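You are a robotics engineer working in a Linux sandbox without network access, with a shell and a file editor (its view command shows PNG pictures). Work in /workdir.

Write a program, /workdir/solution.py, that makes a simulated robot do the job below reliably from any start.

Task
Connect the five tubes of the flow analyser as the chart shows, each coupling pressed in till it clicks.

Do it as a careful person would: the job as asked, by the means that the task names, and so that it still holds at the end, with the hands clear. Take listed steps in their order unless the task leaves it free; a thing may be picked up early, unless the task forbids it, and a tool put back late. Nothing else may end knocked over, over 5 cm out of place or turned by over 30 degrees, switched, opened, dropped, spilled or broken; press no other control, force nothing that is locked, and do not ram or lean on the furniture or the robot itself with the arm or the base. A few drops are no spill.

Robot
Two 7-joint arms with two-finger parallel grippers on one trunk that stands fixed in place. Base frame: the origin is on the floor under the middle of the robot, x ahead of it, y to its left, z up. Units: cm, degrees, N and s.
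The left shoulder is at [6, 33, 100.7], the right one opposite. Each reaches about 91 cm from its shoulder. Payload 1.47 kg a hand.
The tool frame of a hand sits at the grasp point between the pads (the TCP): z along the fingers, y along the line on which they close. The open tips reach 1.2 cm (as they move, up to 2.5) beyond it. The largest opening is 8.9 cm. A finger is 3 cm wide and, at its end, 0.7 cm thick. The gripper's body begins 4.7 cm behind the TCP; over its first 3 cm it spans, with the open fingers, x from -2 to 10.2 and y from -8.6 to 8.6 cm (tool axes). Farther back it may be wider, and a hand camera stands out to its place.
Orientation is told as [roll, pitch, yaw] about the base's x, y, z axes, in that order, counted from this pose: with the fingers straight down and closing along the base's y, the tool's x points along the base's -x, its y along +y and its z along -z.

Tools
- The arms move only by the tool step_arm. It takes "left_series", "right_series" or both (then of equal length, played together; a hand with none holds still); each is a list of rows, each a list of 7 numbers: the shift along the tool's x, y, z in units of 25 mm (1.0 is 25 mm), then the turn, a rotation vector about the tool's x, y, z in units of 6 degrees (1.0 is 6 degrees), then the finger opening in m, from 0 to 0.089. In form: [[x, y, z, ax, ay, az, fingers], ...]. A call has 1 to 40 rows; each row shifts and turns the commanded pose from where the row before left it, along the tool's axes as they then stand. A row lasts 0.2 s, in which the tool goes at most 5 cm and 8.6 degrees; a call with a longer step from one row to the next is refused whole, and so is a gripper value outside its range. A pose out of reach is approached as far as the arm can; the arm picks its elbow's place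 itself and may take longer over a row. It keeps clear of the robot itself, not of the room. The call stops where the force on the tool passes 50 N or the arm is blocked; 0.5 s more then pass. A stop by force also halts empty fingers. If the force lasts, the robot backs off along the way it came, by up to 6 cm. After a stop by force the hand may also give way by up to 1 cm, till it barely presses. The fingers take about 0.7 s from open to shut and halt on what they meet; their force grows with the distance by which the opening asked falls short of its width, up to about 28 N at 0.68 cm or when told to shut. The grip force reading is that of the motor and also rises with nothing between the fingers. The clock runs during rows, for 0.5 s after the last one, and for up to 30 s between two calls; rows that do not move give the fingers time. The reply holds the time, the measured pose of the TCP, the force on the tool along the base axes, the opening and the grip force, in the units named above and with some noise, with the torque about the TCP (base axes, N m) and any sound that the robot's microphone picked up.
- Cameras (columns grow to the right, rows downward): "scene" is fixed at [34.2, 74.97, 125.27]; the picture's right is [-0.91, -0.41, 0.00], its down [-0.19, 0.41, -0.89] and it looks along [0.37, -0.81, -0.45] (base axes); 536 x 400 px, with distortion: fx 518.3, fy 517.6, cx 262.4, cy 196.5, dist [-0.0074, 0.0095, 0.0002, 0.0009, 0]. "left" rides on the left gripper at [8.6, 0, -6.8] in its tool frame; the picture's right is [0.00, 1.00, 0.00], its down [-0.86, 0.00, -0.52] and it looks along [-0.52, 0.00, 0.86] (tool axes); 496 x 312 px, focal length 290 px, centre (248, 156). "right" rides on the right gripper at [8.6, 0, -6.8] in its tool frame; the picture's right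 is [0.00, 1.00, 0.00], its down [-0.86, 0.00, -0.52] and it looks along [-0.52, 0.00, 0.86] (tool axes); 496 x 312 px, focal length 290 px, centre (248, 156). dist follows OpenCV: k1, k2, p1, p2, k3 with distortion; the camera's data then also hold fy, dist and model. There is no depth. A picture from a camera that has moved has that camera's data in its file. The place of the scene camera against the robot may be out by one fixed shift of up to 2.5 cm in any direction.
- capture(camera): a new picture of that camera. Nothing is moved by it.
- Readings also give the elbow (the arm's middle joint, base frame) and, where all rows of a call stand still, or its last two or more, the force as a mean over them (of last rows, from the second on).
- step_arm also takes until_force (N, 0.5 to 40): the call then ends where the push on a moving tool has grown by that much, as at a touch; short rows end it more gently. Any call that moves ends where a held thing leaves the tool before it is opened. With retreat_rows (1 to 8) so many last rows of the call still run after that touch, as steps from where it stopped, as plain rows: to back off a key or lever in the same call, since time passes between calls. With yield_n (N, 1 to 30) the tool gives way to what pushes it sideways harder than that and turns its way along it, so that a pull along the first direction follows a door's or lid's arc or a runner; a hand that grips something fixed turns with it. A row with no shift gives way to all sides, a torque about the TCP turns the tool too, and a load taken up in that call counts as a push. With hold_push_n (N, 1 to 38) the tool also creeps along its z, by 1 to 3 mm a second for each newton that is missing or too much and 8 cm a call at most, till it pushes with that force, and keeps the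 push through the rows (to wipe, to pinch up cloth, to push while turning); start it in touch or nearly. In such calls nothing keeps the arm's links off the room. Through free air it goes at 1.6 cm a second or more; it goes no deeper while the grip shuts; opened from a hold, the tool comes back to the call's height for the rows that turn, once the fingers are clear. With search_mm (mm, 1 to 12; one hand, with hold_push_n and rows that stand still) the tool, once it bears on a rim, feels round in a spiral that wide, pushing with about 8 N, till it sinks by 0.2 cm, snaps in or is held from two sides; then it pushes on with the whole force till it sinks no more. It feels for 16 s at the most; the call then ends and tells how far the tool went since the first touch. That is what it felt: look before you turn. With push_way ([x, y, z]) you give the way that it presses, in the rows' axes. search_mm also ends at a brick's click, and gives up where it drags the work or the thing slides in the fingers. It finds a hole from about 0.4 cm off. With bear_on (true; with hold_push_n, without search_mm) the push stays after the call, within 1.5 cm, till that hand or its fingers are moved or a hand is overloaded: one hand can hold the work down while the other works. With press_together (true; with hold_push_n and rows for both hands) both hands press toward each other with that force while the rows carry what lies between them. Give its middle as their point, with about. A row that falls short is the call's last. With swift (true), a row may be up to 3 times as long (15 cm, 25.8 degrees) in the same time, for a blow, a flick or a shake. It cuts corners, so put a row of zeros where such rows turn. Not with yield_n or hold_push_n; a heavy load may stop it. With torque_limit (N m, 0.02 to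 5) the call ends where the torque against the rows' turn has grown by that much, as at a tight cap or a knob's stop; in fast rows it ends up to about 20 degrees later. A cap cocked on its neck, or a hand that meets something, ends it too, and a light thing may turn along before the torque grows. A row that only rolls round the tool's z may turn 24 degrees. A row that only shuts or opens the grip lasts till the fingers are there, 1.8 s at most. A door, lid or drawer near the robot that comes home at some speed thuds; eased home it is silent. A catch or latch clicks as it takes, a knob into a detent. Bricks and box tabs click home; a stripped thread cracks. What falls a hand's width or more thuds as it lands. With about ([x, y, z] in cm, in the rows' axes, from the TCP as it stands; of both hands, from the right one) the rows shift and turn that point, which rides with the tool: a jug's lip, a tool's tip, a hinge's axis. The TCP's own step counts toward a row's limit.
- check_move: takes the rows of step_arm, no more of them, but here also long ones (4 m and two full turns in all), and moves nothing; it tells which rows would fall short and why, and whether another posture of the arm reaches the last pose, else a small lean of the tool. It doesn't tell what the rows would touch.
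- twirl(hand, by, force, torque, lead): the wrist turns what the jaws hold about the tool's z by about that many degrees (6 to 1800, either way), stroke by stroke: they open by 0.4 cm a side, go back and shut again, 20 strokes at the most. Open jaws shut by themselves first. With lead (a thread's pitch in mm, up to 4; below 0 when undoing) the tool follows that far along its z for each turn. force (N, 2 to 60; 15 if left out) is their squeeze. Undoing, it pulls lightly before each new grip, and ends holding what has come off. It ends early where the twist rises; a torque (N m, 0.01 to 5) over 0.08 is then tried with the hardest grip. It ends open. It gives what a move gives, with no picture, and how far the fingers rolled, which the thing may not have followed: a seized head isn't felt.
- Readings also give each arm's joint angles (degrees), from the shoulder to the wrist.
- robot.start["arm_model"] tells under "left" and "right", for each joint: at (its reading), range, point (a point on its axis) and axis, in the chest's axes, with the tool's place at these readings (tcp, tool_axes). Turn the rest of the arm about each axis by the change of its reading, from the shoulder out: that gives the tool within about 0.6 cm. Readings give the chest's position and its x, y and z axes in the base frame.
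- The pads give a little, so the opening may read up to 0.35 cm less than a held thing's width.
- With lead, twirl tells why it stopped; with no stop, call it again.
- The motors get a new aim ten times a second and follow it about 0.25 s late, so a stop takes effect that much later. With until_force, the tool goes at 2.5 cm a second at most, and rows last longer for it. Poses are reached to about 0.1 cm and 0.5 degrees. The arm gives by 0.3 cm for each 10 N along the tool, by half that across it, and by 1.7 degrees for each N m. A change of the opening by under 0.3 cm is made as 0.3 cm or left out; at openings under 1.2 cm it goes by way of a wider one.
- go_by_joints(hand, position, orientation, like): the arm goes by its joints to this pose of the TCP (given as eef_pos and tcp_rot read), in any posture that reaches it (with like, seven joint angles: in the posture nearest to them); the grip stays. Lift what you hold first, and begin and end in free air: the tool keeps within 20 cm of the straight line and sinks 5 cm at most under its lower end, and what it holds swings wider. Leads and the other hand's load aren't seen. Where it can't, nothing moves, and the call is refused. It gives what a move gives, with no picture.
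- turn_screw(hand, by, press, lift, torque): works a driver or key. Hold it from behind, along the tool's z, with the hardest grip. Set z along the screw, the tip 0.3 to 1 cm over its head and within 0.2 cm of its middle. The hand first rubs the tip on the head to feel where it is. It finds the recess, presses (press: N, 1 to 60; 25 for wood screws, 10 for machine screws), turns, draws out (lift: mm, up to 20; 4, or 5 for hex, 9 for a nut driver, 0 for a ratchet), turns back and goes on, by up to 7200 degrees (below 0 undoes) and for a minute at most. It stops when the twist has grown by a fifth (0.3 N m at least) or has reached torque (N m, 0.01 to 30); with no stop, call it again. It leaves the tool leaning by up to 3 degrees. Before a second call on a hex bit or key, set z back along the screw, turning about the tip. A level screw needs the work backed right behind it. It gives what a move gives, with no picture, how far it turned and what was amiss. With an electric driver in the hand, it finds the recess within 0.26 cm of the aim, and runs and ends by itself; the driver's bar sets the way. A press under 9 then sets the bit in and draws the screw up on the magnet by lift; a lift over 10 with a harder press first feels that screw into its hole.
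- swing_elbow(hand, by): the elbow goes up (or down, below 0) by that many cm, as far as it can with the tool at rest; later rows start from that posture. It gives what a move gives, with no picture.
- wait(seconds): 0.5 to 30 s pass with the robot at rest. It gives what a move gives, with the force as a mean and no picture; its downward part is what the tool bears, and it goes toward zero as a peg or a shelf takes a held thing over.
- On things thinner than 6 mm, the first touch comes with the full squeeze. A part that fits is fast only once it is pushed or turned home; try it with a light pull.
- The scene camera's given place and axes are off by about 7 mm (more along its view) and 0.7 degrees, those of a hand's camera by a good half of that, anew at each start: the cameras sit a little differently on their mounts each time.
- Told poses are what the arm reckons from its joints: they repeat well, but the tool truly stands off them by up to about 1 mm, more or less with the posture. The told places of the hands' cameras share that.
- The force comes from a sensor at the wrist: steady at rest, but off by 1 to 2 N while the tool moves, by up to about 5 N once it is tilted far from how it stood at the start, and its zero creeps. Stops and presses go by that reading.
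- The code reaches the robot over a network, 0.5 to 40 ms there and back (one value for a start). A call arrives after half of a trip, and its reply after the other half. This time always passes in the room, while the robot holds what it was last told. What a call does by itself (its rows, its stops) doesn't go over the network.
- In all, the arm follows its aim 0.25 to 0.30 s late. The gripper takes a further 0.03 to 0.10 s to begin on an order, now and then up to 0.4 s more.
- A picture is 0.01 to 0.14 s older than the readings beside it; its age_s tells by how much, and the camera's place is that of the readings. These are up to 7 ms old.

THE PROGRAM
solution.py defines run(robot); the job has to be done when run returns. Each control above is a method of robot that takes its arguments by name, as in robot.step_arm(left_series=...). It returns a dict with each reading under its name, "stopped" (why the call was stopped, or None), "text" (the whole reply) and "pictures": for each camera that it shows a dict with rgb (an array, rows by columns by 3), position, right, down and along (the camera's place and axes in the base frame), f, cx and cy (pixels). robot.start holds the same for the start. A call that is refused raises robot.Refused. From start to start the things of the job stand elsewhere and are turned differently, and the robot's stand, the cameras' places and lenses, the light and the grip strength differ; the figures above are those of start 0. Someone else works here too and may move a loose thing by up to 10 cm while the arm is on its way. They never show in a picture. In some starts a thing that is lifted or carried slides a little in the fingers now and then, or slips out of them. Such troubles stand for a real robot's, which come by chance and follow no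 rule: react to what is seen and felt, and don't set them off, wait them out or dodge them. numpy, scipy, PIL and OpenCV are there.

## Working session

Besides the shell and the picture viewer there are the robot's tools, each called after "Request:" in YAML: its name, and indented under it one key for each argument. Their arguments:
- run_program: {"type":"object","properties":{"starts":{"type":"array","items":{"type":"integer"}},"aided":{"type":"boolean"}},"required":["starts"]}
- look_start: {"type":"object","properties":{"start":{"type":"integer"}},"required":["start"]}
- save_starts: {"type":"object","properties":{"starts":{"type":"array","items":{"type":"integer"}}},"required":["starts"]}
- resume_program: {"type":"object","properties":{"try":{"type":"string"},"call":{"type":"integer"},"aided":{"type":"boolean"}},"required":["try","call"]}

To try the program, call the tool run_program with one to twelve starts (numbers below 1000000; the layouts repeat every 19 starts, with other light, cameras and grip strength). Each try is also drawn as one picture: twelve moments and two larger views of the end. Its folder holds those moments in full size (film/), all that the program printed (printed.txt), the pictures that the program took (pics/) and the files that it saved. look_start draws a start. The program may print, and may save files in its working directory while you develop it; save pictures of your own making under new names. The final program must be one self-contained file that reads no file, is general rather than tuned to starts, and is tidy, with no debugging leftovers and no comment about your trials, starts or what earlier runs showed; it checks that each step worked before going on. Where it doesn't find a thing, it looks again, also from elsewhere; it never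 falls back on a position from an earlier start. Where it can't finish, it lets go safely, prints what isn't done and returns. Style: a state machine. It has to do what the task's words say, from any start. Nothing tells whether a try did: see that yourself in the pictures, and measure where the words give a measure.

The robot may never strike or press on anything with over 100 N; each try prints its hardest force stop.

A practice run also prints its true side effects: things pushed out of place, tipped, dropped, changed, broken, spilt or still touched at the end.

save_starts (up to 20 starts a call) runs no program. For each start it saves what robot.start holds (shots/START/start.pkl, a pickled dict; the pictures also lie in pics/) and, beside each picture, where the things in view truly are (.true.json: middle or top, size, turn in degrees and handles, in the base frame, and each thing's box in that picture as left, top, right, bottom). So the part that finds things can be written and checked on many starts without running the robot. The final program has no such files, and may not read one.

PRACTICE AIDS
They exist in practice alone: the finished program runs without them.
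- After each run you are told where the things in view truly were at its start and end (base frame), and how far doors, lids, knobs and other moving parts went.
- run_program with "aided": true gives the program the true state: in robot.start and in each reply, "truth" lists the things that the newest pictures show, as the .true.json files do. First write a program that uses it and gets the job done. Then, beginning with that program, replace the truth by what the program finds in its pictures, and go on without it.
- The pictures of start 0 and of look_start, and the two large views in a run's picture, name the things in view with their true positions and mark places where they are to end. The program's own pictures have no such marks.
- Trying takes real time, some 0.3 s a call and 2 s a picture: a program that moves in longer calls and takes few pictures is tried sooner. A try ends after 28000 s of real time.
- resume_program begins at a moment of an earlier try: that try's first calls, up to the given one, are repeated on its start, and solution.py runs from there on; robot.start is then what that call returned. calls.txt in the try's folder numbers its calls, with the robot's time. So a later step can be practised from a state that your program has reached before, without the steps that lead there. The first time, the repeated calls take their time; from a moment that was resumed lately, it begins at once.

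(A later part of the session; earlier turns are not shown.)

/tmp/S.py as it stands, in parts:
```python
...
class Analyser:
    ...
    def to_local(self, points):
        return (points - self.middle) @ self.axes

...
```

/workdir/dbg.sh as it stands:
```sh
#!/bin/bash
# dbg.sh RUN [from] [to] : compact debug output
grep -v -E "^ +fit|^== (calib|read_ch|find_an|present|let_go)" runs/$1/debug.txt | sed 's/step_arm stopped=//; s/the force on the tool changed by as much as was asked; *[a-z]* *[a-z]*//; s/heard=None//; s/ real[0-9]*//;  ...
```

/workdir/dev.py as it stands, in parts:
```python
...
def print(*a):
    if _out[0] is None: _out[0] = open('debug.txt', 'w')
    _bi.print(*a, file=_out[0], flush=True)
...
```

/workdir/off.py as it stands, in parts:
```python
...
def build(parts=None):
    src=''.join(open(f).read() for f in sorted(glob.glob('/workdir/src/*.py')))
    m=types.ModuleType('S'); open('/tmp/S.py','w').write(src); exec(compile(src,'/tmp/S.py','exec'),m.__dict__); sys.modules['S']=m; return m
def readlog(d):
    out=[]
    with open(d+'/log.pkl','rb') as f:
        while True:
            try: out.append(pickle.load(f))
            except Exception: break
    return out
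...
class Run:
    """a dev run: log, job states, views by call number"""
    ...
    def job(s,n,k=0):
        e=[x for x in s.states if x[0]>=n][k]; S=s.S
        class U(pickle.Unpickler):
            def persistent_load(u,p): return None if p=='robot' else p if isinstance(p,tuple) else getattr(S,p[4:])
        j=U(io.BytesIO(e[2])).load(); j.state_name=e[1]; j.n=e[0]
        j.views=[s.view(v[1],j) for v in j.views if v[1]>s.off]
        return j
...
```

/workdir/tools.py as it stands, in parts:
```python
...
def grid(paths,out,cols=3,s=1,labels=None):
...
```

```bash
cd /workdir; ./dbg.sh 018_start39
```

```text
survey [18] t25 | seated [] {'red': (85, 2), 'orange': (113, 2), 'yellow': (131, 1), 'green': (102, 2), 'blue': (124, 2)}
pinch [35] t43 | pinch green right at [16.63 -30.19 -3.51] cost 2.3 from_end 3.8 side 1 tilt 9 [-0. 0. 1.57] | closed w 0.27 off [-0.03 0.03 0.01]
hoist [44] t64
inspect [48] t94 | at [-8.02 -7.26 10.21] pin [-0.02 0.76 0.65] spigot [0.05 -0.65 0.76] vs hang [0.97 0.61 -0.94] len 26.2 err [0.06 0.08 0.05] tilt 131/127 yaw 3/-179.0 views 5 | presentation 8.793821127785904 roll 92 fingers [0.3 0.49 -0.82] to [-6.17 -2.43 18.57] pin [0.74 0.17 0.66]
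inspect [59] t117 | vs predicted [-0.02 2.69 -0.09] [5. 0. -4.] views 3 | at [-6.19 0.25 18.48] pin [0.75 0.06 0.66] spigot [-0.65 -0.18 0.74] vs hang [0.8 1.82 -1.05] len 26.2 err [-0.15 0.11 -0.04] tilt 132/127 yaw 99/96.0 views 3
take [65] t125 | [69] go_by_joints REFUSED it found no way there; nothing moved | [70] go_by_joints REFUSED it found no way there; nothing moved | slid 0.11 | port 7 left in hand [-0.3 -0. 1.66] slant 9 w 1.47 at [-6.25 6.21 18.6 ]
carry [80] t145
plug [81] t162 | slid 0.16 | [84] t165 row 6 (left hand):  | [85] t173 row 6 (left hand): heard=snap went: [-0.36, 0.08, -1.68] | port 7 left in hand [-0.3 -0. 1.66] slant 9 w 1.47 at [-0.34 0. 0.99]
inspect [88] t178 | at [-0.27 -25.68 6.13] pin [0.03 0.94 -0.33] spigot [0.51 0.27 0.82] vs hang [-1.1 1.39 -2.26] len 3.8 err [-0.02 0.11 0.09] tilt 71/77 yaw 167/169.0 views 3 | presentation 8.661619740979232 roll -224 fingers [0.06 0.1 -0.99] to [-1.2 -16.75 9.23] pin [0.68 -0.64 -0.36]
inspect [96] t193 | vs predicted [0.55 0.13 0.34] [-1. -8. -2.] views 3 | at [-0.64 -16.62 9.57] pin [0.7 -0.67 -0.25] spigot [-0.35 -0.63 0.69] vs hang [2.54 0.22 -1.85] len 3.8 err [-0.06 -0.06 0.17] tilt 75/78 yaw 32/32.0 views 3
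take [103] t202 | slid 0.12 | port 8 left in hand [-0.34 0. 1.75] slant 14 w 1.47 at [-0.62 -6.55 9.68]
carry [118] t225
plug [119] t230 | slid 0.09 | [122] t234 row 6 (left hand):  | [123] t238 row 6 (left hand): heard=snap went: [-0.13, -0.02, -1.16] | port 8 left in hand [-0.34 0. 1.75] slant 14 w 1.47 at [-0.11 0.04 1.35]
survey [126] t243 | seated [7, 8] {'red': (84, 0), 'orange': (69, 2), 'yellow': (121, 2), 'green': (27, 2), 'blue': (108, 2)}
pinch [146] t269 | pinch orange right at [8.27 -23.32 -1.73] cost 2.0 from_end 5.0 side -1 tilt 29 [0. 0. 1.57] | closed w 0.33 off [-0.01 -0.05 -0.02]
hoist [155] t287
inspect [159] t315 | at [1.62 -18.39 22.17] pin [0.18 -0.37 0.91] spigot [-0.77 0.52 0.36] vs hang [0.59 0.2 9.94] len 25.0 err [-0.06 -0.04 -0.03] tilt 156/154 yaw 52/53.0 views 4 | presentation 11.282426541551548 roll -187 fingers [0.55 -0.06 -0.84] to [-7.97 -7.49 25.93] pin [-0.35 0.29 0.89]
inspect [170] t339 | vs predicted [2.75 -0.49 0.79] [-8. -5. -9.] views 4 | at [-5.22 -7.97 26.72] pin [-0.35 0.47 0.81] spigot [0.73 -0.4 0.55] vs hang [2.84 -0.73 10.63] len 25.0 err [0.12 0.07 -0.06] tilt 144/145 yaw 54/-131.0 views 4
take [179] t350 | [185] go_by_joints REFUSED it found no way there; nothing moved | [186] go_by_joints REFUSED it found no way there; nothing moved | [189] posture off [10. -3. -10. -1. 20. -3. 12.] | slid 0.29 | port 9 left in hand [-0.44 0. 2.43] slant 60 w 1.47 at [-5.22 6.01 26.7 ]
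carry [200] t383
plug [201] t391 | slid 0.11 | [204] t395 row 6 (left hand):  | [205] t399 row 6 (left hand): heard=snap went: [-0.18, -0.06, -1.8] | port 9 left in hand [-0.44 0. 2.43] slant 60 w 1.47 at [0.06 -0.01 0.87]
survey [208] t404 | seated [7, 8, 9] {'red': (87, 0), 'orange': (147, 2), 'yellow': (131, 2), 'green': (66, 2), 'blue': (119, 2)}
pinch [230] t430 | pinch orange left at [4.92 -2.71 2.97] cost 5.7 from_end 18.9 side -1 tilt 9 [0. 0. 1.57] | closed w 0.27 off [-0.02 0.24 0.03]
hoist [238] t448 |SETBACK the left hand can't lift the orange tube
recover [239] t450 | [240] t454 row 3 (left hand): 
survey [243] t462 | seated [7, 8, 9] {'red': (81, 1), 'orange': (145, 2), 'yellow': (136, 2), 'green': (50, 2), 'blue': (112, 2)}
pinch [262] t482 | pinch orange left at [-6.25 -3.56 0.12] cost 5.5 from_end 18.9 side 1 tilt 0 [0. 0. 1.57] | closed w 0.33 off [0.07 0.02 0.02]
hoist [270] t498 |SETBACK the left hand can't lift the orange tube
recover [271] t501
survey [275] t509 | seated [7, 8, 9] {'red': (81, 0), 'orange': (139, 2), 'yellow': (120, 2), 'green': (59, 2), 'blue': (122, 2)}
pinch [294] t530 | pinch orange right at [3.01 -4.81 2.12] cost 4.3 from_end 4.8 side 1 tilt 0 [0. 0. 1.92] | [301] t545 row 7 (right hand): =None  | closed w 0.33 off [0.01 -0.01 -0.41]
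hoist [303] t547
inspect [307] t565 | at [2.12 -17.02 13.3 ] pin [0.66 -0.38 -0.65] spigot [-0.65 -0.73 -0.23] vs hang [0.51 0.26 0.02] len 4.8 err [-0.02 -0.13 0.02] tilt 50/51 yaw 124/-59.0 views 3 | presentation 14.391834879033784 roll -62 fingers [0.57 -0.27 -0.78] to [3.06 0.18 9.84] pin [0.72 -0.07 -0.69]
inspect [316] t588 | vs predicted [-0.03 -0.2 -0.1 ] [-5. -5. 6.] views 3 | at [3.04 -0.02 9.73] pin [0.78 -0.06 -0.62] spigot [0.26 -0.87 0.41] vs hang [0.03 0.42 -0.28] len 4.8 err [0.05 -0.06 0.05] tilt 52/53 yaw 41/34.0 views 3 | presentation 9.463851778262281 roll -45 fingers [0.4 -0. -0.92] to [-2.2 -1.68 11.74] pin [0.51 0.3 -0.81]
inspect [323] t602 | vs predicted [-0.21 -0.24 0.02] [8. -3. 4.] views 3 | at [-2.42 -1.92 11.76] pin [0.52 0.44 -0.73] spigot [0.84 -0.44 0.33] vs hang [-0.42 0.11 -0.3 ] len 4.8 err [0.08 -0. -0.05] tilt 43/45 yaw 77/77.0 views 3
take [330] t612 | slid 0.19 | port 10 left in hand [-0.33 0. 2.41] slant 54 w 1.47 at [-2.4 16.09 11.75]
carry [343] t632
plug [344] t638 | slid 0.15 | [347] t642 row 6 (left hand):  | [348] t647 row 6 (left hand): heard=snap went: [-0.1, 0.01, -1.16] | port 10 left in hand [-0.33 0. 2.41] slant 54 w 1.47 at [0.03 0.02 1.4 ]
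survey [351] t651 | seated [7, 8, 9, 10] {'red': (77, 0), 'orange': (40, 2), 'yellow': (121, 2), 'green': (65, 2), 'blue': (114, 2)}
pinch [371] t673 | pinch blue left at [12.54 30.86 -3.06] cost 0.7 from_end 4.7 side 1 tilt 17 [0. -0. 1.57] | closed w 0.27 off [0.03 0.13 0.01]
hoist [379] t694
inspect [383] t728 | at [-8.42 2.04 10.46] pin [0.29 0.93 0.2 ] spigot [0.18 -0.26 0.95] vs hang [0.7 1.18 -0.38] len 25.3 err [-0.06 -0.06 0.18] tilt 102/107 yaw 166/166.0 views 4 | presentation 5.993244784418058 roll -36 fingers [0.47 -0.52 -0.71] to [-4.31 3.09 19.41] pin [0.13 0.98 0.17]
inspect [393] t747 | vs predicted [-0.85 0.61 -0.22] [2. 6. 14.] views 3 | at [-5.16 3.7 19.19] pin [-0.09 0.98 0.2 ] spigot [0.36 -0.16 0.92] vs hang [-0.42 1.91 -0.7 ] len 25.3 err [-0. -0.03 0.02] tilt 102/107 yaw 9/-170.0 views 3
take [398] t750 | slid 0.06 | port 6 right in hand [-0.47 -0. 1.6 ] slant 8 w 1.47 at [-5.01 5.7 19.1 ]
carry [407] t763
plug [408] t777 | slid 0.06 | [411] t780 row 5 (right hand): =None  | [412] t785 row 6 (right hand): heard=snap went: [0.05, -0.13, -1.4] | port 6 right in hand [-0.47 -0. 1.6 ] slant 8 w 1.47 at [-0.14 0.07 1.29]
inspect [415] t790 | at [-4.8 8.86 11.96] pin [0.45 0.73 -0.51] spigot [0.63 0.14 0.76] vs hang [-4.54 -3.23 -4.68] len 4.7 err [0.17 0.05 0.02] tilt 59/63 yaw 133/131.0 views 3 | presentation 5.5773565026531875 roll -25 fingers [0.3 -0.21 -0.93] to [-1.6 9.89 10.74] pin [0.09 0.82 -0.57]
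inspect [422] t802 | vs predicted [0.17 -0.55 0.08] [-1. 4. -4.] views 3 | at [-1.43 9.34 10.82] pin [0.1 0.8 -0.59] spigot [0.62 0.41 0.67] vs hang [-2.86 -5.57 -3.94] len 4.7 err [0.11 0.16 0.04] tilt 54/54 yaw 151/155.0 views 3
take [428] t810 | slid 0.20 | port 3 right in hand [-0.29 -0. 2.11] slant 37 w 1.47 at [-1.55 -0.64 10.86]
carry [443] t836
plug [444] t839 | slid 0.13 | [447] t842 row 6 (right hand): =None  | [448] t846 row 6 (right hand): heard=snap went: [-0.11, -0.07, -1.01] | port 3 right in hand [-0.29 -0. 2.11] slant 37 w 1.47 at [-0.1 0.12 1.43]
survey [451] t851 | seated [3, 6, 7, 8, 9, 10] {'red': (15, 1), 'orange': (62, 2), 'yellow': (110, 1), 'green': (49, 2), 'blue': (111, 2)}
pinch [470] t872 | pinch yellow left at [17.94 23.09 -4.39] cost 3.3 from_end 3.8 side 1 tilt 32 [-1.1 -0. 1.92] | closed w 0.27 off [0.01 0.03 -0. ]
hoist [478] t891
inspect [482] t928 | at [-8.06 7.6 15.81] pin [0.3 -0.21 -0.93] spigot [0.86 -0.36 0.35] vs hang [0.03 -0.22 5.02] len 26.2 err [0.08 -0.01 -0.12] tilt 21/22 yaw 66/52.0 views 4
take [492] t945 | slid 0.07 | port 5 right in hand [-0.29 -0. 2.23] slant 43 w 1.47 at [-8.01 5.62 15.76]
carry [502] t960
plug [503] t974 | slid 0.14 | [506] t978 row 6 (right hand): =None  | [507] t982 row 6 (right hand): heard=snap went: [-0.04, 0.02, -0.95] | port 5 right in hand [-0.29 -0. 2.23] slant 43 w 1.47 at [0.06 0.08 1.48]
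inspect [510] t987 | at [4.25 15.91 10.54] pin [0.68 0.23 0.7 ] spigot [-0.26 -0.82 0.52] vs hang [0.2 -0.22 -1.61] len 3.8 err [-0. -0.09 0.13] tilt 134/135 yaw 142/143.0 views 7 | presentation inf |SETBACK the yellow coupling can't be brought where it can be taken
recover [533] t1025
survey [535] t1034 | seated [3, 5, 6, 7, 8, 9, 10] {'red': (5, 1), 'orange': (26, 1), 'yellow': (129, 2), 'green': (70, 2), 'blue': (112, 2)}
pinch [554] t1055 | pinch yellow right at [-0.35 10.71 9.85] cost 3.9 from_end 10.3 side 1 tilt 14 [-0. 0. 1.57] | closed w 0.27 off [0.03 -0.15 0.08]
hoist [562] t1071
inspect [563] t1073 | at [3.34 12.98 4.31] pin [0.79 0.33 0.52] spigot [-0.41 -0.34 0.84] vs hang [-1.45 -1.29 -3.56] len 10.3 err [-0.17 0.03 0.08] tilt 121/120 yaw 118/117.0 views 4 | presentation inf |SETBACK the yellow coupling can't be brought where it can be taken
recover [573] t1089
survey [576] t1098 | [579] go_by_joints REFUSED it found no way there; nothing moved | [580] go_by_joints REFUSED it found no way there; nothing moved | [582] go_by_joints REFUSED it found no way there; nothing moved | seated [3, 5, 6, 7, 8, 9, 10] {'red': (30, 1), 'orange': (43, 1), 'yellow': (112, 2), 'green': (61, 2), 'blue': (112, 2)}
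pinch [603] t1132 | pinch yellow left at [-0.09 2.64 8.17] cost 2.9 from_end 8.1 side 1 tilt 0 [0. 0. 1.57] | closed w 0.27 off [0.02 -0.09 -0.08]
hoist [611] t1148 | [612] t1150 row 2 (left hand):  | [613] t1152 row 1 (left hand):  |SETBACK the yellow tube, or the arm that holds it, was held back
recover [613] t1152 | [614] t1155 row 2 (left hand):  | [615] t1158 row 3 (left hand): 
survey [617] t1161 | [619] t1164 go_by_joints stopped= heard=pop  | seated [3, 6, 7, 8, 9, 10] {'red': (16, 0), 'orange': (50, 2), 'yellow': (0, 0), 'green': (68, 2), 'blue': (104, 2)}
pinch [636] t1183 | [638] t1189 heard=thud, thud  | pinch red left at [-9.44 14.76 -4.23] cost 6.0 from_end 12.0 side -1 tilt 14 [1.1 0. 1.77] | closed w 0.27 off [-0.06 0.23 -0.05]
hoist [644] t1199
inspect [647] t1217 | at [2.15 3.98 15.83] pin [-0.12 -0.08 -0.99] spigot [-0.94 0.32 0.09] vs hang [0.09 -1.88 3.07] len 18.0 err [-0.04 0. -0.06] tilt 8/9 yaw 72/-114.0 views 3 | presentation 2.7375548183462612 roll 54 fingers [0.57 -0.41 -0.71] to [-1.95 9.59 22.08] pin [0.06 0.08 -1. ]
inspect [654] t1234 | vs predicted [-2.12 0.49 -0.5 ] [3. 8. 6.] views 4 | at [-4.08 10.09 21.59] pin [-0.09 0.13 -0.99] spigot [0.29 0.95 0.1 ] vs hang [-3.78 0.37 2.35] len 18.0 err [0. 0.01 0.09] tilt 9/10 yaw 164/161.0 views 4
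take [662] t1246 | slid 0.08 | port 4 right in hand [-0.28 -0. 2.17] slant 37 w 1.47 at [-4.06 4.1 21.59]
carry [671] t1262
plug [672] t1276 | slid 0.07 | [675] t1280 row 7 (right hand): =None  | [676] t1284 row 6 (right hand): heard=snap went: [-0.06, -0.03, -0.93] | port 4 right in hand [-0.28 -0. 2.17] slant 37 w 1.47 at [-0.01 0.1 1.38]
inspect [679] t1288 | at [5.67 13.68 0.83] pin [0.04 1. -0.06] spigot [0.34 0.04 0.94] vs hang [7.4 -4.75 2.22] len 12.0 err [0.19 -0.03 0.07] tilt 87/90 yaw 177/180.0 views 4
```

```bash
cd /workdir && cat > dbg.sh <<'E'
#!/bin/bash
# dbg.sh RUN [from] [to] : compact debug output
grep -v -E "^ +fit|^== (calib|read_ch|find_an|present|let_go|carry)|vs predicted|closed w" runs/$1/debug.txt | sed -E 's/step_arm stopped=//; s/the force on the tool changed by as much as was asked; *[a-z]* *[a-z]*//; s/heard=None//; s/ real[0-9]*//; s/it sank and bears again, or is held from two sides; the com*//; s/the [a-z]* tool went since the first touch/went/; s/ vs hang \[[^]]*\]//; s/ err \[[^]]*\] tilt [^ ]* yaw [^ ]*//; s/go_by_joints REFUSED.*/REF/; s/row [0-9]* \((.)[a-z]* hand\):/\1/; s/(\.[0-9])[0-9]+/\1/g; s/ in hand .* slant/ slant/; s/ w 1\.. at .*//; s/ fingers \[[^]]*\]//; s/  */ /g; s/\[ /[/g; s/.(red|orange|yellow|green|blue).: //g' | cut -c1-190 | awk '/^==/{printf "\n%s",$0;next}{printf " |%s",$0}' | sed 's/^== //' | sed -n "${2:-1},${3:-999}p"
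E
./dbg.sh 018_start0
```

```text
survey [20] t23 | seated [] {(48, 2), (152, 2), (127, 2), (148, 1), (90, 1)}
pinch [37] t44 | pinch yellow left at [-1.4 13.3 0.8] cost 2.4 from_end 6.0 side -1 tilt 0 [0. 0. 2.0] | [44] t60 l 
hoist [46] t62
inspect [49] t81 | at [0.9 5.2 10. ] pin [-0.4 -0.8 -0.1] spigot [-0.5 0.1 0.8] len 24.0 views 3 | presentation 6.1 roll 111 to [-7.1 12.4 14.5] pin [-0.1 0.9 -0.2 ]
inspect [56] t95 | at [-5.2 12.4 14.7] pin [-0.5 0.8 -0.1] spigot [-0.1 0.0 0.9] len 24.0 views 4 | presentation 7.2 roll -165 to [-4.6 12.6 19.9] pin [0.9 0.0 -0.0]
inspect [68] t120 | at [-2.0 13.7 19.6 ] pin [0.6 -0.7 -0.1] spigot [-0.1 -0.2 0.9] len 24.0 views 3 | presentation 4.8 roll 123 to [-4.6 2.9 20.1] pin [-0.0 0.9 -0.2 ]
inspect [77] t138 | at [-1.4 2.0 20.4] pin [-0.9 0.2 -0.1] spigot [-0.0 0.2 0.9] len 24.0 views 3 | presentation 4.8 roll -112 to [-2.7 3.7 21.1] pin [1. 0.0 -0.0]
inspect [83] t150 | at [0.5 3.7 21.1] pin [0.4 -0.9 -0.1] spigot [-0.2 -0.2 0.9] len 24.0 views 3
inspect [88] t154 | at [-7.2 0.9 34.8] pin [0.4 0.9 0.1 ] spigot [0.4 -0.3 0.8] len 6.0 views 4
take [98] t169 | slid 0.0 | port 5 right slant 26
plug [113] t204 | slid 0.1 | [116] t208 r =None  | [117] t211 r heard=snap went: [-0.0, -0.0, -1.2] | port 5 right slant 26
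survey [120] t217 | seated [5] {(39, 2), (138, 2), (120, 2), (139, 1), (94, 2)}
pinch [139] t236 | pinch yellow left at [3.4 7.8 5.7] cost 1.3 from_end 4.8 side 1 tilt 9 [-0. 0. 1.5]
hoist [147] t254 | [148] t256 l  | [149] t260 heard=pop 
inspect [150] t265 | at [2. 16.2 4.7] pin [-0.3 -0.6 -0.6] spigot [-0.9 0.1 0.3] len 4.8 views 4 | presentation 6.2 roll 109 to [-4.3 -5.0 11.5] pin [-0.1 0.6 -0.7]
inspect [161] t291 | at [-2.3 -5.0 11.6] pin [-0.2 0.5 -0.7] spigot [0.4 0.7 0.4] len 4.8 views 3
take [167] t300 | slid 0.0 | port 2 right slant 37
plug [180] t329 | slid 0.0 | [183] t333 r =None  | [184] t337 r heard=snap went: [-0.0, -0.1, -1.0] | port 2 right slant 37
survey [187] t342 | seated [2] {(60, 2), (145, 2), (84, 2), (147, 1), (93, 1)}
pinch [206] t363 | pinch yellow left at [-0.6 21.0 5.5 ] cost 6.0 from_end 23.0 side 1 tilt 0 [0. 0. 1.5]
hoist [214] t382 | [215] t383 l  |SETBACK the left hand can't lift the yellow tube
recover [215] t383 | [216] t387 l  | [217] t391 l 
survey [219] t394 | seated [2] {(34, 2), (145, 2), (66, 2), (145, 1), (87, 1)}
pinch [238] t413 | pinch yellow left at [-3.0 15.1 1.9] cost 3.0 from_end 8.7 side 1 tilt 0 [0. 0. 1.5]
hoist [246] t428 | [247] t429 l  | [248] t431 l heard=pop  |SETBACK the yellow tube, or the arm that holds it, was held back
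recover [248] t431
survey [252] t439 | seated [] {(19, 2), (147, 2), (107, 2), (152, 1), (100, 2)}
pinch [271] t462 | pinch yellow right at [-5.9 6.8 -0.8] cost 1.2 from_end 5.7 side -1 tilt 9 [0. -0. 1.5]
hoist [279] t479
inspect [281] t494 | at [-2.2 14.5 12.3] pin [0.0 -0.9 -0.1] spigot [-0.0 -0.1 0.9] len 24.3 views 3
take [286] t499 | slid 0.1 | port 2 left slant 20
plug [296] t523 | slid 0.2 | [299] t527 l  | [300] t530 l heard=snap went: [-0.0, 0.1, -1.1] | port 2 left slant 20
inspect [303] t535 | at [-1.4 -1.7 12.6] pin [-0.4 0.2 -0.8] spigot [0.3 0.9 0.0] len 5.7 views 4 | presentation 6.8 roll 137 to [-5.6 3.4 7.8] pin [0.2 0.9 0.1 ]
inspect [317] t567 | at [-4.0 5.2 8.1] pin [0.4 0.8 -0.2] spigot [0.8 -0.4 -0. ] len 5.7 views 4
take [325] t578
try_again [333] t592
inspect [334] t594 | at [-4. 5.1 8.0] pin [0.4 0.8 -0.2] spigot [0.7 -0.5 -0.4] len 5.7 views 4
take [343] t607 | slid 0.1 | port 5 left slant 49
plug [358] t636 | slid 0.0 | [361] t640 l  | [362] t644 l heard=snap went: [-0.1, 0.0, -1.1] | port 5 left slant 49
survey [365] t649 | seated [2, 5] {(32, 2), (140, 2), (135, 2), (151, 1), (94, 2)}
pinch [385] t672 | pinch red right at [-13.0 10.7 -4.8] cost 0.9 from_end 4.9 side -1 tilt 0 [0. 0. 2.1] | [392] t687 r =None 
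hoist [394] t689
inspect [397] t709 | at [0.4 17.9 10.0] pin [-0.6 0.1 -0.7] spigot [-0.7 -0.2 0.5] len 25.1 views 4 | presentation 3.1 roll -54 to [-4.4 16.6 11.9] pin [0.1 -0.5 -0.7]
inspect [407] t728 | at [-0.7 17.4 12.1] pin [-0.4 -0.4 -0.8 ] spigot [-0.5 -0.6 0.6] len 25.1 views 3 | presentation 2.9 roll -66 to [-4.4 11.8 15.3] pin [0.2 -0.5 -0.8 ]
inspect [413] t737 | at [-0.9 10.1 15.4] pin [0.1 -0.5 -0.8 ] spigot [0.2 -0.7 0.6 ] len 25.1 views 3
take [418] t740 | slid 0.0 | port 1 left slant 37
plug [429] t767 | slid 0.1 | [432] t771 l  | [433] t776 l heard=snap went: [-0.1, 0.0, -1.2] | port 1 left slant 37
inspect [436] t780 | at [-3.6 -1.0 11.3] pin [0.5 -0.8 0.2] spigot [0. 0.3 0.9] len 4.9 views 4 | presentation 7.3 roll 31 to [-7.5 8.7 10.6] pin [0.1 -0.9 -0.2]
inspect [448] t804 | at [-7.6 9.0 10.7] pin [0.2 -0.9 -0.2] spigot [0.0 -0.2 0.9] len 4.9 views 4
take [458] t818 | slid 0.3 | port 4 left slant 26
plug [472] t843 | slid 0.2 | [475] t847 l  | [476] t852 l heard=snap went: [-0.2, 0.0, -1.2] | port 4 left slant 26
survey [479] t857 | seated [1, 2, 4, 5] {(131, 2), (132, 2), (142, 2), (141, 1), (87, 1)}
pinch [499] t878 | pinch orange right at [14.3 -33.6 -2.6] cost 1.7 from_end 5.9 side -1 tilt 26 [-0. 0. 1.5]
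hoist [508] t898
inspect [512] t929 | at [-4.6 -20.4 10.2 ] pin [0.4 0.8 0.3] spigot [0.1 -0.4 0.8] len 24.1 views 4 | presentation 8.0 roll 8 to [-6.8 -0.6 14.9] pin [0.8 0.3 0.3]
inspect [523] t958 | at [-7.8 -1.0 15.1] pin [0.8 0.4 0.3] spigot [-0.1 -0.4 0.8] len 24.1 views 4
take [533] t974 | [538] REF | [539] REF | [541] REF | [544] REF | slid 0.0 | port 9 left slant 26
plug [554] t1019 | slid 0.1 | [557] t1023 l  | [558] t1029 l heard=snap went: [-0.2, 0.0, -1.2] | port 9 left slant 26
inspect [561] t1033 | [566] posture off [-1. 0. 3. 3. 13. -0. -14.] | at [4.3 -29.5 4.4] pin [0.7 0.4 0.5] spigot [0.0 -0.7 0.6] len 5.9 views 5 | presentation inf |SETBACK the orange coupling can't be brought where it can be taken
recover [575] t1056 | [577] t1072 r =None 
survey [579] t1075 | seated [1, 2, 4, 5, 9] {(122, 2), (101, 1), (131, 1), (110, 1), (85, 1)}
pinch [598] t1100 | pinch orange right at [2.4 -15.3 1.3] cost 7.5 from_end 12.0 side 1 tilt 0 [0. 0. 1.5]
hoist [607] t1117 | [608] t1119 r =None  | [609] t1121 r =None  |SETBACK the orange tube, or the arm that holds it, was held back
recover [609] t1121 | [610] t1123 r =None  | [611] t1125 r =None 
survey [613] t1128 | seated [1, 2, 4, 5, 9] {(127, 2), (70, 1), (141, 1), (141, 1), (85, 2)}
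pinch [631] t1151 | pinch orange right at [1.0 -17.4 1.5] cost 6.2 from_end 12.0 side 1 tilt 0 [0. 0. 1.5]
hoist [640] t1168 | [641] t1170 heard=pop 
inspect [644] t1183 | at [5.1 -16.4 15.9] pin [0.6 0.1 -0.7] spigot [-0.5 0.7 -0.3] len 12.0 views 5 | presentation 13.6 roll -117 to [-8.7 -4.1 6.1] pin [0.4 0.6 -0.6]
inspect [662] t1229 | at [-8.1 -4.5 6.6] pin [0.9 0.3 -0.2] spigot [0.0 -0.6 -0.7] len 12.0 views 5 | presentation inf |SETBACK the orange coupling can't be brought where it can be taken
recover [674] t1246
survey [678] t1261 | seated [1, 2, 4, 5] {(122, 2), (128, 2), (129, 1), (137, 1), (84, 2)}
pinch [697] t1282 | pinch orange left at [-10.3 -6.9 -3.3] cost 1.3 from_end 7.0 side 1 tilt 0 [0. 0. 1.5]
hoist [705] t1300
inspect [708] t1320
```

```bash
cd /workdir && ./dbg.sh 018_start42
```

```text
survey [17] t22 | seated [] {(77, 1), (107, 2), (104, 2), (38, 2), (93, 2)}
pinch [34] t40 | pinch green right at [-9.2 -14.5 -4.2] cost 0.3 from_end 5.6 side 1 tilt 0 [0. 0. 1.5] | [41] t56 r =None 
hoist [43] t58
inspect [46] t81 | at [-6.3 -11.3 9.1 ] pin [-0.6 -0.4 -0.6] spigot [-0.4 -0.4 0.7] len 24.4 views 3 | presentation 4.1 roll -92 to [1.1 -6.6 17.5] pin [0.4 -0.6 -0.6]
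inspect [52] t94 | at [1.3 -7.5 17.9] pin [0.5 -0.5 -0.6] spigot [0.5 -0.2 0.7] len 24.4 views 3
take [57] t96 | slid 0.1 | port 7 left slant 37
plug [67] t127 | slid 0.1 | [70] t131 l  | [71] t134 l heard=snap went: [-0.0, 0.0, -1.1] | port 7 left slant 37
inspect [74] t139 | at [-3.1 -17.1 5.6] pin [0.6 -0.6 0.4 ] spigot [-0.3 0.2 0.9] len 5.6 views 3 | presentation 11.2 roll 49 to [-0.7 9.8 14.7] pin [0.2 -0.9 -0.2]
inspect [84] t164 | at [-2.6 9.9 15.2] pin [0.4 -0.8 -0.2] spigot [-0.0 -0.3 0.9] len 5.6 views 3
take [89] t169 | slid 0.2 | port 8 left slant 32
plug [103] t200 | slid 0.2 | [106] t203 l  | [107] t207 l heard=snap went: [0.0, 0.0, -0.9] | port 8 left slant 32
survey [110] t212 | seated [7, 8] {(66, 1), (107, 2), (119, 2), (88, 2), (92, 2)}
pinch [128] t233 | pinch yellow left at [4.3 22.6 -1.3] cost 4.5 from_end 5.6 side -1 tilt 29 [0. -0. 2.3] | [135] t248 l =None 
hoist [137] t250 | [139] t265 heard=thud 
inspect [141] t278 | at [0.2 2.2 13.8] pin [0.1 0.9 -0.1] spigot [0.8 -0.1 -0.5 ] len 24.4 views 3
take [146] t284 | slid 0.0 | port 5 right slant 37
plug [156] t312 | slid 0.0 | [159] t316 r =None  | [160] t319 r heard=snap went: [-0.0, -0.0, -1.0] | port 5 right slant 37
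inspect [163] t324 | at [1.3 12.5 9.8] pin [-0.7 -0.3 0.6 ] spigot [-0.3 0.9 0.1] len 5.6 views 5 | presentation inf |SETBACK the yellow coupling can't be brought where it can be taken
recover [178] t344
survey [180] t351 | seated [5, 7, 8] {(127, 1), (106, 2), (121, 2), (88, 2), (91, 2)}
pinch [197] t370 | pinch yellow left at [-0.8 16.1 2.6] cost 4.6 from_end 10.9 side -1 tilt 0 [0. 0. 1.5]
hoist [205] t389
inspect [210] t414 | at [-0.1 7.3 8.8] pin [0.2 0.7 -0.6] spigot [0.1 0.6 0.7] len 10.9 views 4 | presentation inf |SETBACK the yellow coupling can't be brought where it can be taken
recover [221] t437
survey [225] t454 | seated [5, 7, 8] {(105, 2), (117, 2), (82, 1), (87, 2), (90, 2)}
pinch [244] t478 | pinch yellow left at [-6.0 7.7 0.3] cost 5.2 from_end 12.0 side -1 tilt 0 [0. 0. 1.5]
hoist [252] t493 | [254] t501 l  |SETBACK the yellow tube, or the arm that holds it, was held back
recover [254] t501
survey [258] t512 | seated [5, 7, 8] {(111, 2), (109, 2), (112, 2), (80, 2), (105, 2)}
pinch [275] t529 | pinch yellow right at [-12.4 3.5 -0.9 ] cost 0.5 from_end 4.9 side 1 tilt 0 [0. 0. 1.5]
hoist [283] t546
inspect [286] t560 | at [-0.6 12.3 8.8] pin [0.3 -0.8 -0.4] spigot [-0.8 -0.0 -0.5] len 4.9 views 4 | presentation inf |SETBACK the yellow coupling can't be brought where it can be taken
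recover [294] t571
survey [298] t587 | seated [5, 7, 8] {(106, 2), (116, 2), (126, 2), (84, 2), (103, 2)}
pinch [316] t608 | pinch yellow right at [-8.1 4.5 -1.6] cost 1.1 from_end 5.9 side 1 tilt 0 [0. 0. 1.5]
hoist [324] t625
inspect [327] t637 | at [-0.4 5.2 3.4 ] pin [0.1 -0.6 -0.7] spigot [-0.5 -0.6 0.5] len 5.9 views 5 | presentation 5.4 roll -129 to [-6.6 9.1 6.9] pin [0.4 0.5 -0.7]
inspect [339] t665 | at [-6.4 2.3 13.2] pin [-0.6 -0.7 -0.2] spigot [-0.7 0.6 0.0] len 5.9 views 5 | presentation 8.7 roll -52 to [1.0 13.5 9.7] pin [0.6 -0.7 0.1 ]
inspect [354] t697 | at [2.9 11.1 11.4] pin [0.0 -0.9 -0.2] spigot [-0.7 0.1 -0.6] len 5.9 views 4 | presentation 10.7 roll -5 to [-0.8 10.7 9.6] pin [0.0 -0.6 -0.8 ]
inspect [364] t715 | at [-2.2 11.7 9.9] pin [0.2 -0.7 -0.6] spigot [-0.9 -0.0 -0.3] len 5.9 views 4 | presentation inf |SETBACK the yellow coupling can't be brought where it can be taken
recover [371] t722
survey [375] t739 | seated [5, 7, 8] {(111, 2), (105, 2), (101, 2), (87, 2), (100, 2)}
pinch [393] t763 | pinch yellow right at [-5.4 4.4 0.7] cost 1.0 from_end 4.8 side 1 tilt 17 [0. -0. 1.5]
hoist [401] t781 | [403] t786 r =None  |SETBACK the yellow tube, or the arm that holds it, was held back
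recover [403] t786 | [405] t793 r =None 
survey [407] t796 | seated [5, 7, 8] {(100, 2), (104, 2), (68, 2), (80, 2), (86, 2)}
pinch [424] t818 | pinch yellow left at [-4.9 6.7 1.1] cost 1.2 from_end 4.8 side -1 tilt 26 [-0. 0. 1.5]
hoist [432] t834 | [433] t836 l  | [434] t841 heard=pop 
inspect [435] t847 | at [-7.9 15.9 6.9 ] pin [0.7 0.2 -0.5] spigot [0.2 0.6 0.6] len 4.8 views 5 | presentation 5.6 roll -1 to [-3.8 3.7 8.1] pin [0.8 -0.3 -0.3]
inspect [450] t882 | at [-3.8 3.8 7.4] pin [0.8 -0.2 -0.5] spigot [-0.5 -0.3 -0.7] len 4.8 views 5 | presentation 5.6 roll -81 to [-3.3 -5.9 15.7] pin [0.2 0.2 -0.9]
inspect [466] t917 | at [-4.1 -4.8 14.2] pin [-0.4 0.1 -0.8] spigot [0.3 -0.8 -0.3] len 4.8 views 5 | presentation 5.7 roll 38 to [-8.1 -2.9 10.9] pin [-0.0 0.5 -0.8 ]
inspect [485] t954 | at [-5.4 6.4 14.8] pin [0.8 -0.4 0.0] spigot [-0.4 -0.8 0.3] len 4.8 views 3 | presentation 5.0 roll -67 to [-5.1 4.9 19.0] pin [-0.5 0.8 -0.1]
inspect [491] t968 | at [2.8 3.6 12.8] pin [-0.7 -0.2 -0.5] spigot [-0.5 0.7 0.4] len 4.8 views 5 |SETBACK the yellow coupling can't be brought where it can be taken
recover [501] t979
survey [505] t996 | seated [7, 8] {(101, 2), (111, 2), (111, 2), (79, 2), (99, 2)}
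pinch [524] t1017 | pinch red left at [-2.8 14.3 0.1] cost 3.6 from_end 6.5 side -1 tilt 29 [1.1 -0. 2.1] |SETBACK the left hand closed on nothing, or on more than the red tube
```

```bash
cd /workdir && cat > pic.py <<'E'
# pic.py RUN a b [cols] [scale]: pictures of calls a..b, or a list a,b,c
from off import *
d=sorted(glob.glob('/workdir/runs/%s*'%sys.argv[1]))[0]; L=readlog(d)
if ',' in sys.argv[2]: ns=[int(x) for x in sys.argv[2].split(',') if x]; rest=sys.argv[3:]
else: ns=range(int(sys.argv[2]),int(sys.argv[3])+1); rest=sys.argv[4:]
ims=[];lab=[]
for n in ns:
    if n<len(L) and L[n][0]=='capture':
        h=L[n][1]['camera']; im=L[n][2]['pictures'][h]['rgb'][...,::-1]; ims.append((255*(im/255.)**0.75).astype(np.uint8)); lab.append('%d %s'%(n,h[0]))
grid(ims,'v/a.png',int(rest[0]) if rest else 3,float(rest[1]) if len(rest)>1 else 1,labels=lab); print(lab)
E
python3 pic.py 018_start42 163 200 4 0.8; ls runs/018_start42/film | head -20
```

```text
['166 r', '169 r', '170 l', '173 r', '178 r', '183 l', '185 l', '187 l', '189 l', '191 r', '193 r', '195 r', '197 r']
00_0s.png
01_37s.png
02_74s.png
03_127s.png
04_182s.png
05_238s.png
06_349s.png
07_437s.png
08_600s.png
09_826s.png
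10_917s.png
11_1035s.png
```

View /workdir/v/a.png

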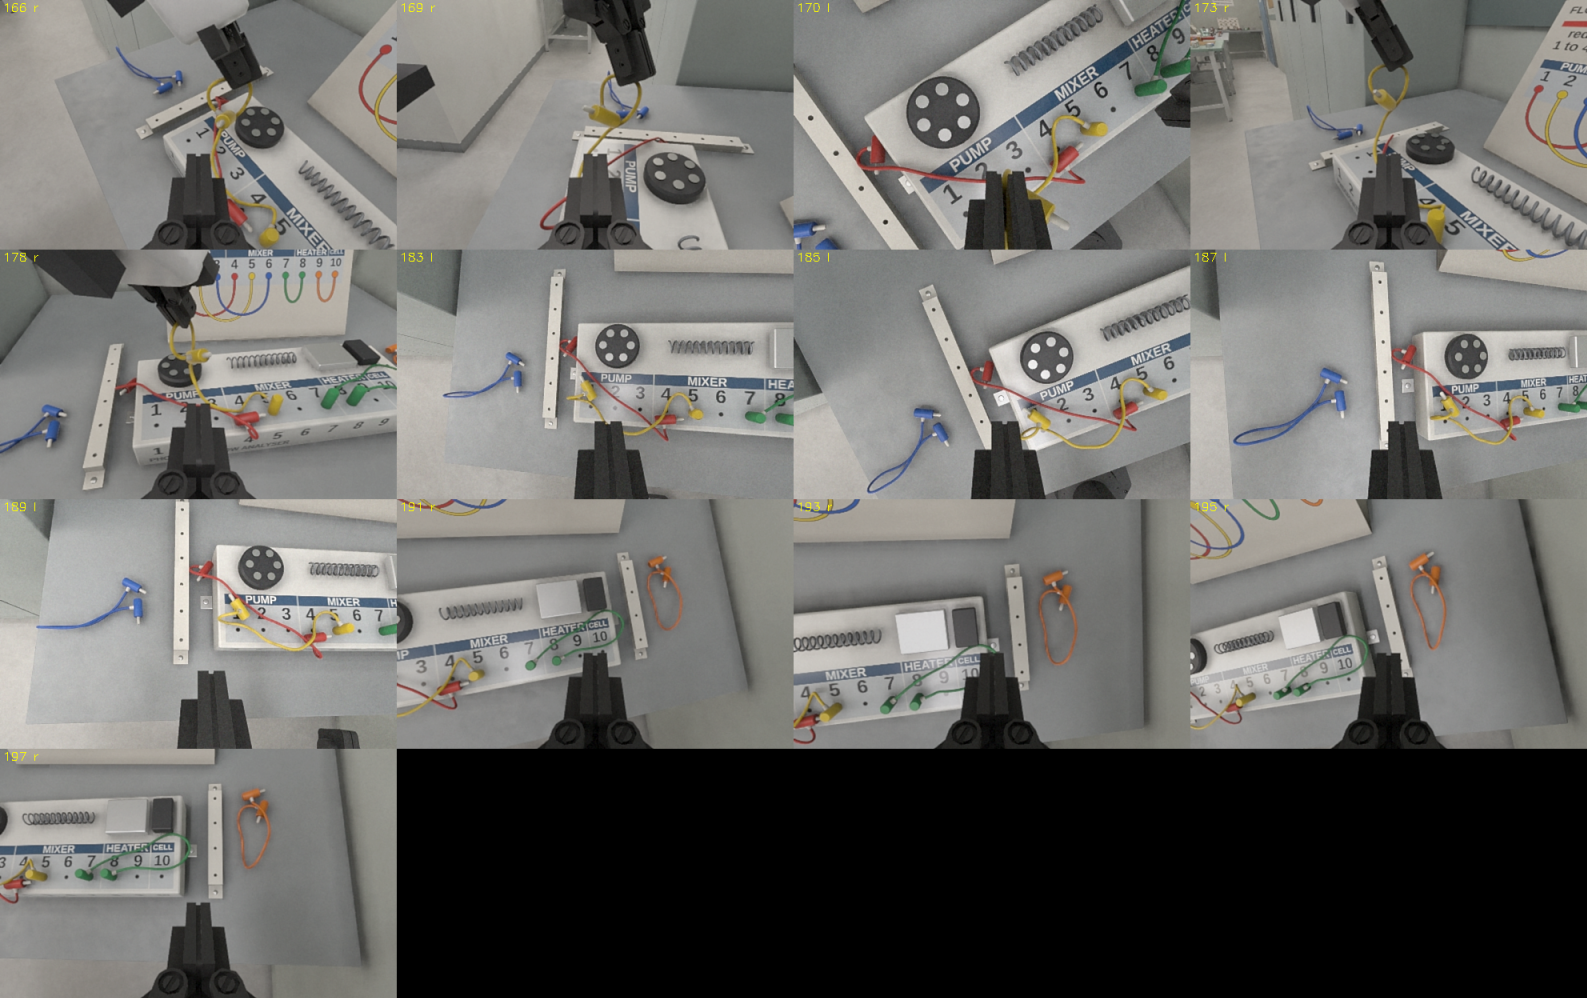

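```bash
cd /workdir && cat > calls.py <<'E'
from off import *
S=build(); R=Run(S,sys.argv[1]); j=R.job(int(sys.argv[2])); A=j.analyser
for n in range(int(sys.argv[2]),int(sys.argv[3])+1):
    nm,kw,rep=R.L[n]
    if isinstance(rep,str) or nm=='capture': print(n,nm,kw.get('camera','REF')); continue
    hs=[h for h in S.HANDS if h+'_series' in kw or kw.get('hand')==h]
    print(n,nm[:4],'t%.0f'%rep['t'],*['%s %s F%s w%.2f'%(h[0],A.to_local(np.array(rep[h+'_eef_pos'])).round(1),np.array(rep[h+'_contact_force']),rep[h+'_gripper_width']) for h in hs],kw.get('until_force',''),'STOP'*bool(rep['stopped']),rep.get('heard') or '')
E
python3 calls.py 018_start0 144 150; python3 calls.py 018_start0 245 249;  python3 calls.py 018_start0 606 612; python3 calls.py 018_start0 639 642; python3 calls.py 018_start42 431 435; python3 calls.py 018_start39 610 620; python3 pic.py 018_start0 127,129,143,236,238,242,602,636 4 0.8
```

```text
144 capture left
145 step t250 l [3.2 8.1 8.3] F[-0.4  0.   0.6] w1.68 4  
146 step t252 l [3.3 8.  7.3] F[-0.1  0.   0.5] w1.68 2.5  
147 step t254 l [3.3 8.  7.4] F[-0.1 -0.1  0.5] w0.27   
148 step t256 l [2.8 7.9 9.3] F[-0.7 -1.8 -2.9] w0.27 7.0 STOP 
149 step t260 l [-4.8  8.1 13.4] F[-0.2  0.2 -0.4] w0.27 7.0  pop
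150 step t265 l [-4.2 15.9 13.1] F[0.2 0.5 0.1] w0.27 7.0  
245 step t427 l [-3.  15.1  3.5] F[0.  0.2 0.2] w1.68 2.5  
246 step t428 l [-3.  15.1  3.5] F[0.4 0.4 0.3] w0.27   
247 step t429 l [-3.1 15.1  3.7] F[ 0.9 -1.1 -0.9] w0.27 7.0 STOP 
248 step t431 l [-3.1 15.1  4.2] F[-2.4  0.7  4.4] w0.27 7.0 STOP pop
249 step t434 l [-7.3 14.7  3.1] F[-0.1  0.2  0.1] w0.27 7.0  
606 step t1116 r [  2.4 -15.4   2.9] F[ 0.7 -0.2 -0.4] w1.68 2.5  
607 step t1117 r [  2.4 -15.5   2.9] F[-0.2 -2.3 -0.4] w0.27   
608 step t1119 r [  2.3 -15.4   3.1] F[-1.1 -1.  -3.4] w0.27 7.0 STOP 
609 step t1121 r [  2.1 -15.4   3.3] F[-1.3 -1.9 -6.5] w0.27 7.0 STOP 
610 step t1123 r [  1.4 -15.9   3.5] F[ 2.7 -2.3 -4. ] w0.27 7.0 STOP 
611 step t1125 r [  0.5 -16.6   3.6] F[ 4.3 -0.9 -3.5] w0.27 7.0 STOP 
612 step t1127 r [  0.5 -16.6   3.6] F[ 0.6 -0.2 -0.3] w3.49   
639 step t1166 r [  0.9 -17.5   3.1] F[ 0.6 -0.5 -0.4] w1.68 2.5  
640 step t1168 r [  0.9 -17.5   3.1] F[ 0.4 -0.3 -0.6] w0.27   
641 step t1170 r [  0.9 -17.5   7.1] F[ 0.5 -0.3 -1.1] w0.27 7.0  pop
642 step t1175 r [ -3.9 -13.6  14.8] F[ 0.6 -0.3 -0.5] w0.27 7.0  
431 step t833 l [-5.5  6.3  2.5] F[-0.1 -0.4  0.4] w1.68 2.5  
432 step t834 l [-5.5  6.3  2.5] F[ 0.5 -0.3  0.5] w0.28   
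433 step t836 l [-6.3  5.8  4.4] F[ 0.8 -0.9 -0.8] w0.28 7.0 STOP 
434 step t841 l [-6.4  6.6 13.1] F[-0.3 -0.5  0.5] w0.28 7.0  pop
435 step t847 l [-4.3 17.2 13.4] F[-0.1  0.1  0.2] w0.28 7.0  
610 step t1147 l [-0.   2.7  9.8] F[0.2 0.4 1. ] w1.68 2.5  
611 step t1148 l [-0.   2.7  9.8] F[0.2 0.1 0.9] w0.27   
612 step t1150 l [-0.   2.8 11.5] F[ 1.1  0.3 -3.5] w0.27 7.0 STOP 
613 step t1152 l [-0.1  2.8 11.7] F[ 1.5  0.1 -4.6] w0.27 7.0 STOP 
614 step t1155 l [-3.3  3.9 11.1] F[ 5.3 -0.9 -8. ] w0.27 7.0 STOP 
615 step t1158 l [-5.   2.2  7.9] F[0.8 0.6 0.7] w0.27 7.0 STOP 
616 step t1160 l [-5.   2.2  7.9] F[0.8 0.1 0.9] w3.48   
617 step t1161 l [-5.4  2.5 17.5] F[ 2.6  0.1 -5.9] w3.48   
618 step t1163 l [-5.3  2.5 17.5] F[ 3.8  0.4 -0.3] w0.27   
619 go_b t1164 l [-1.2 11.9 28.7] F[-0.4  0.4 -0.3] w0.27   pop
620 capture left
['127 l', '129 l', '238 r']
```

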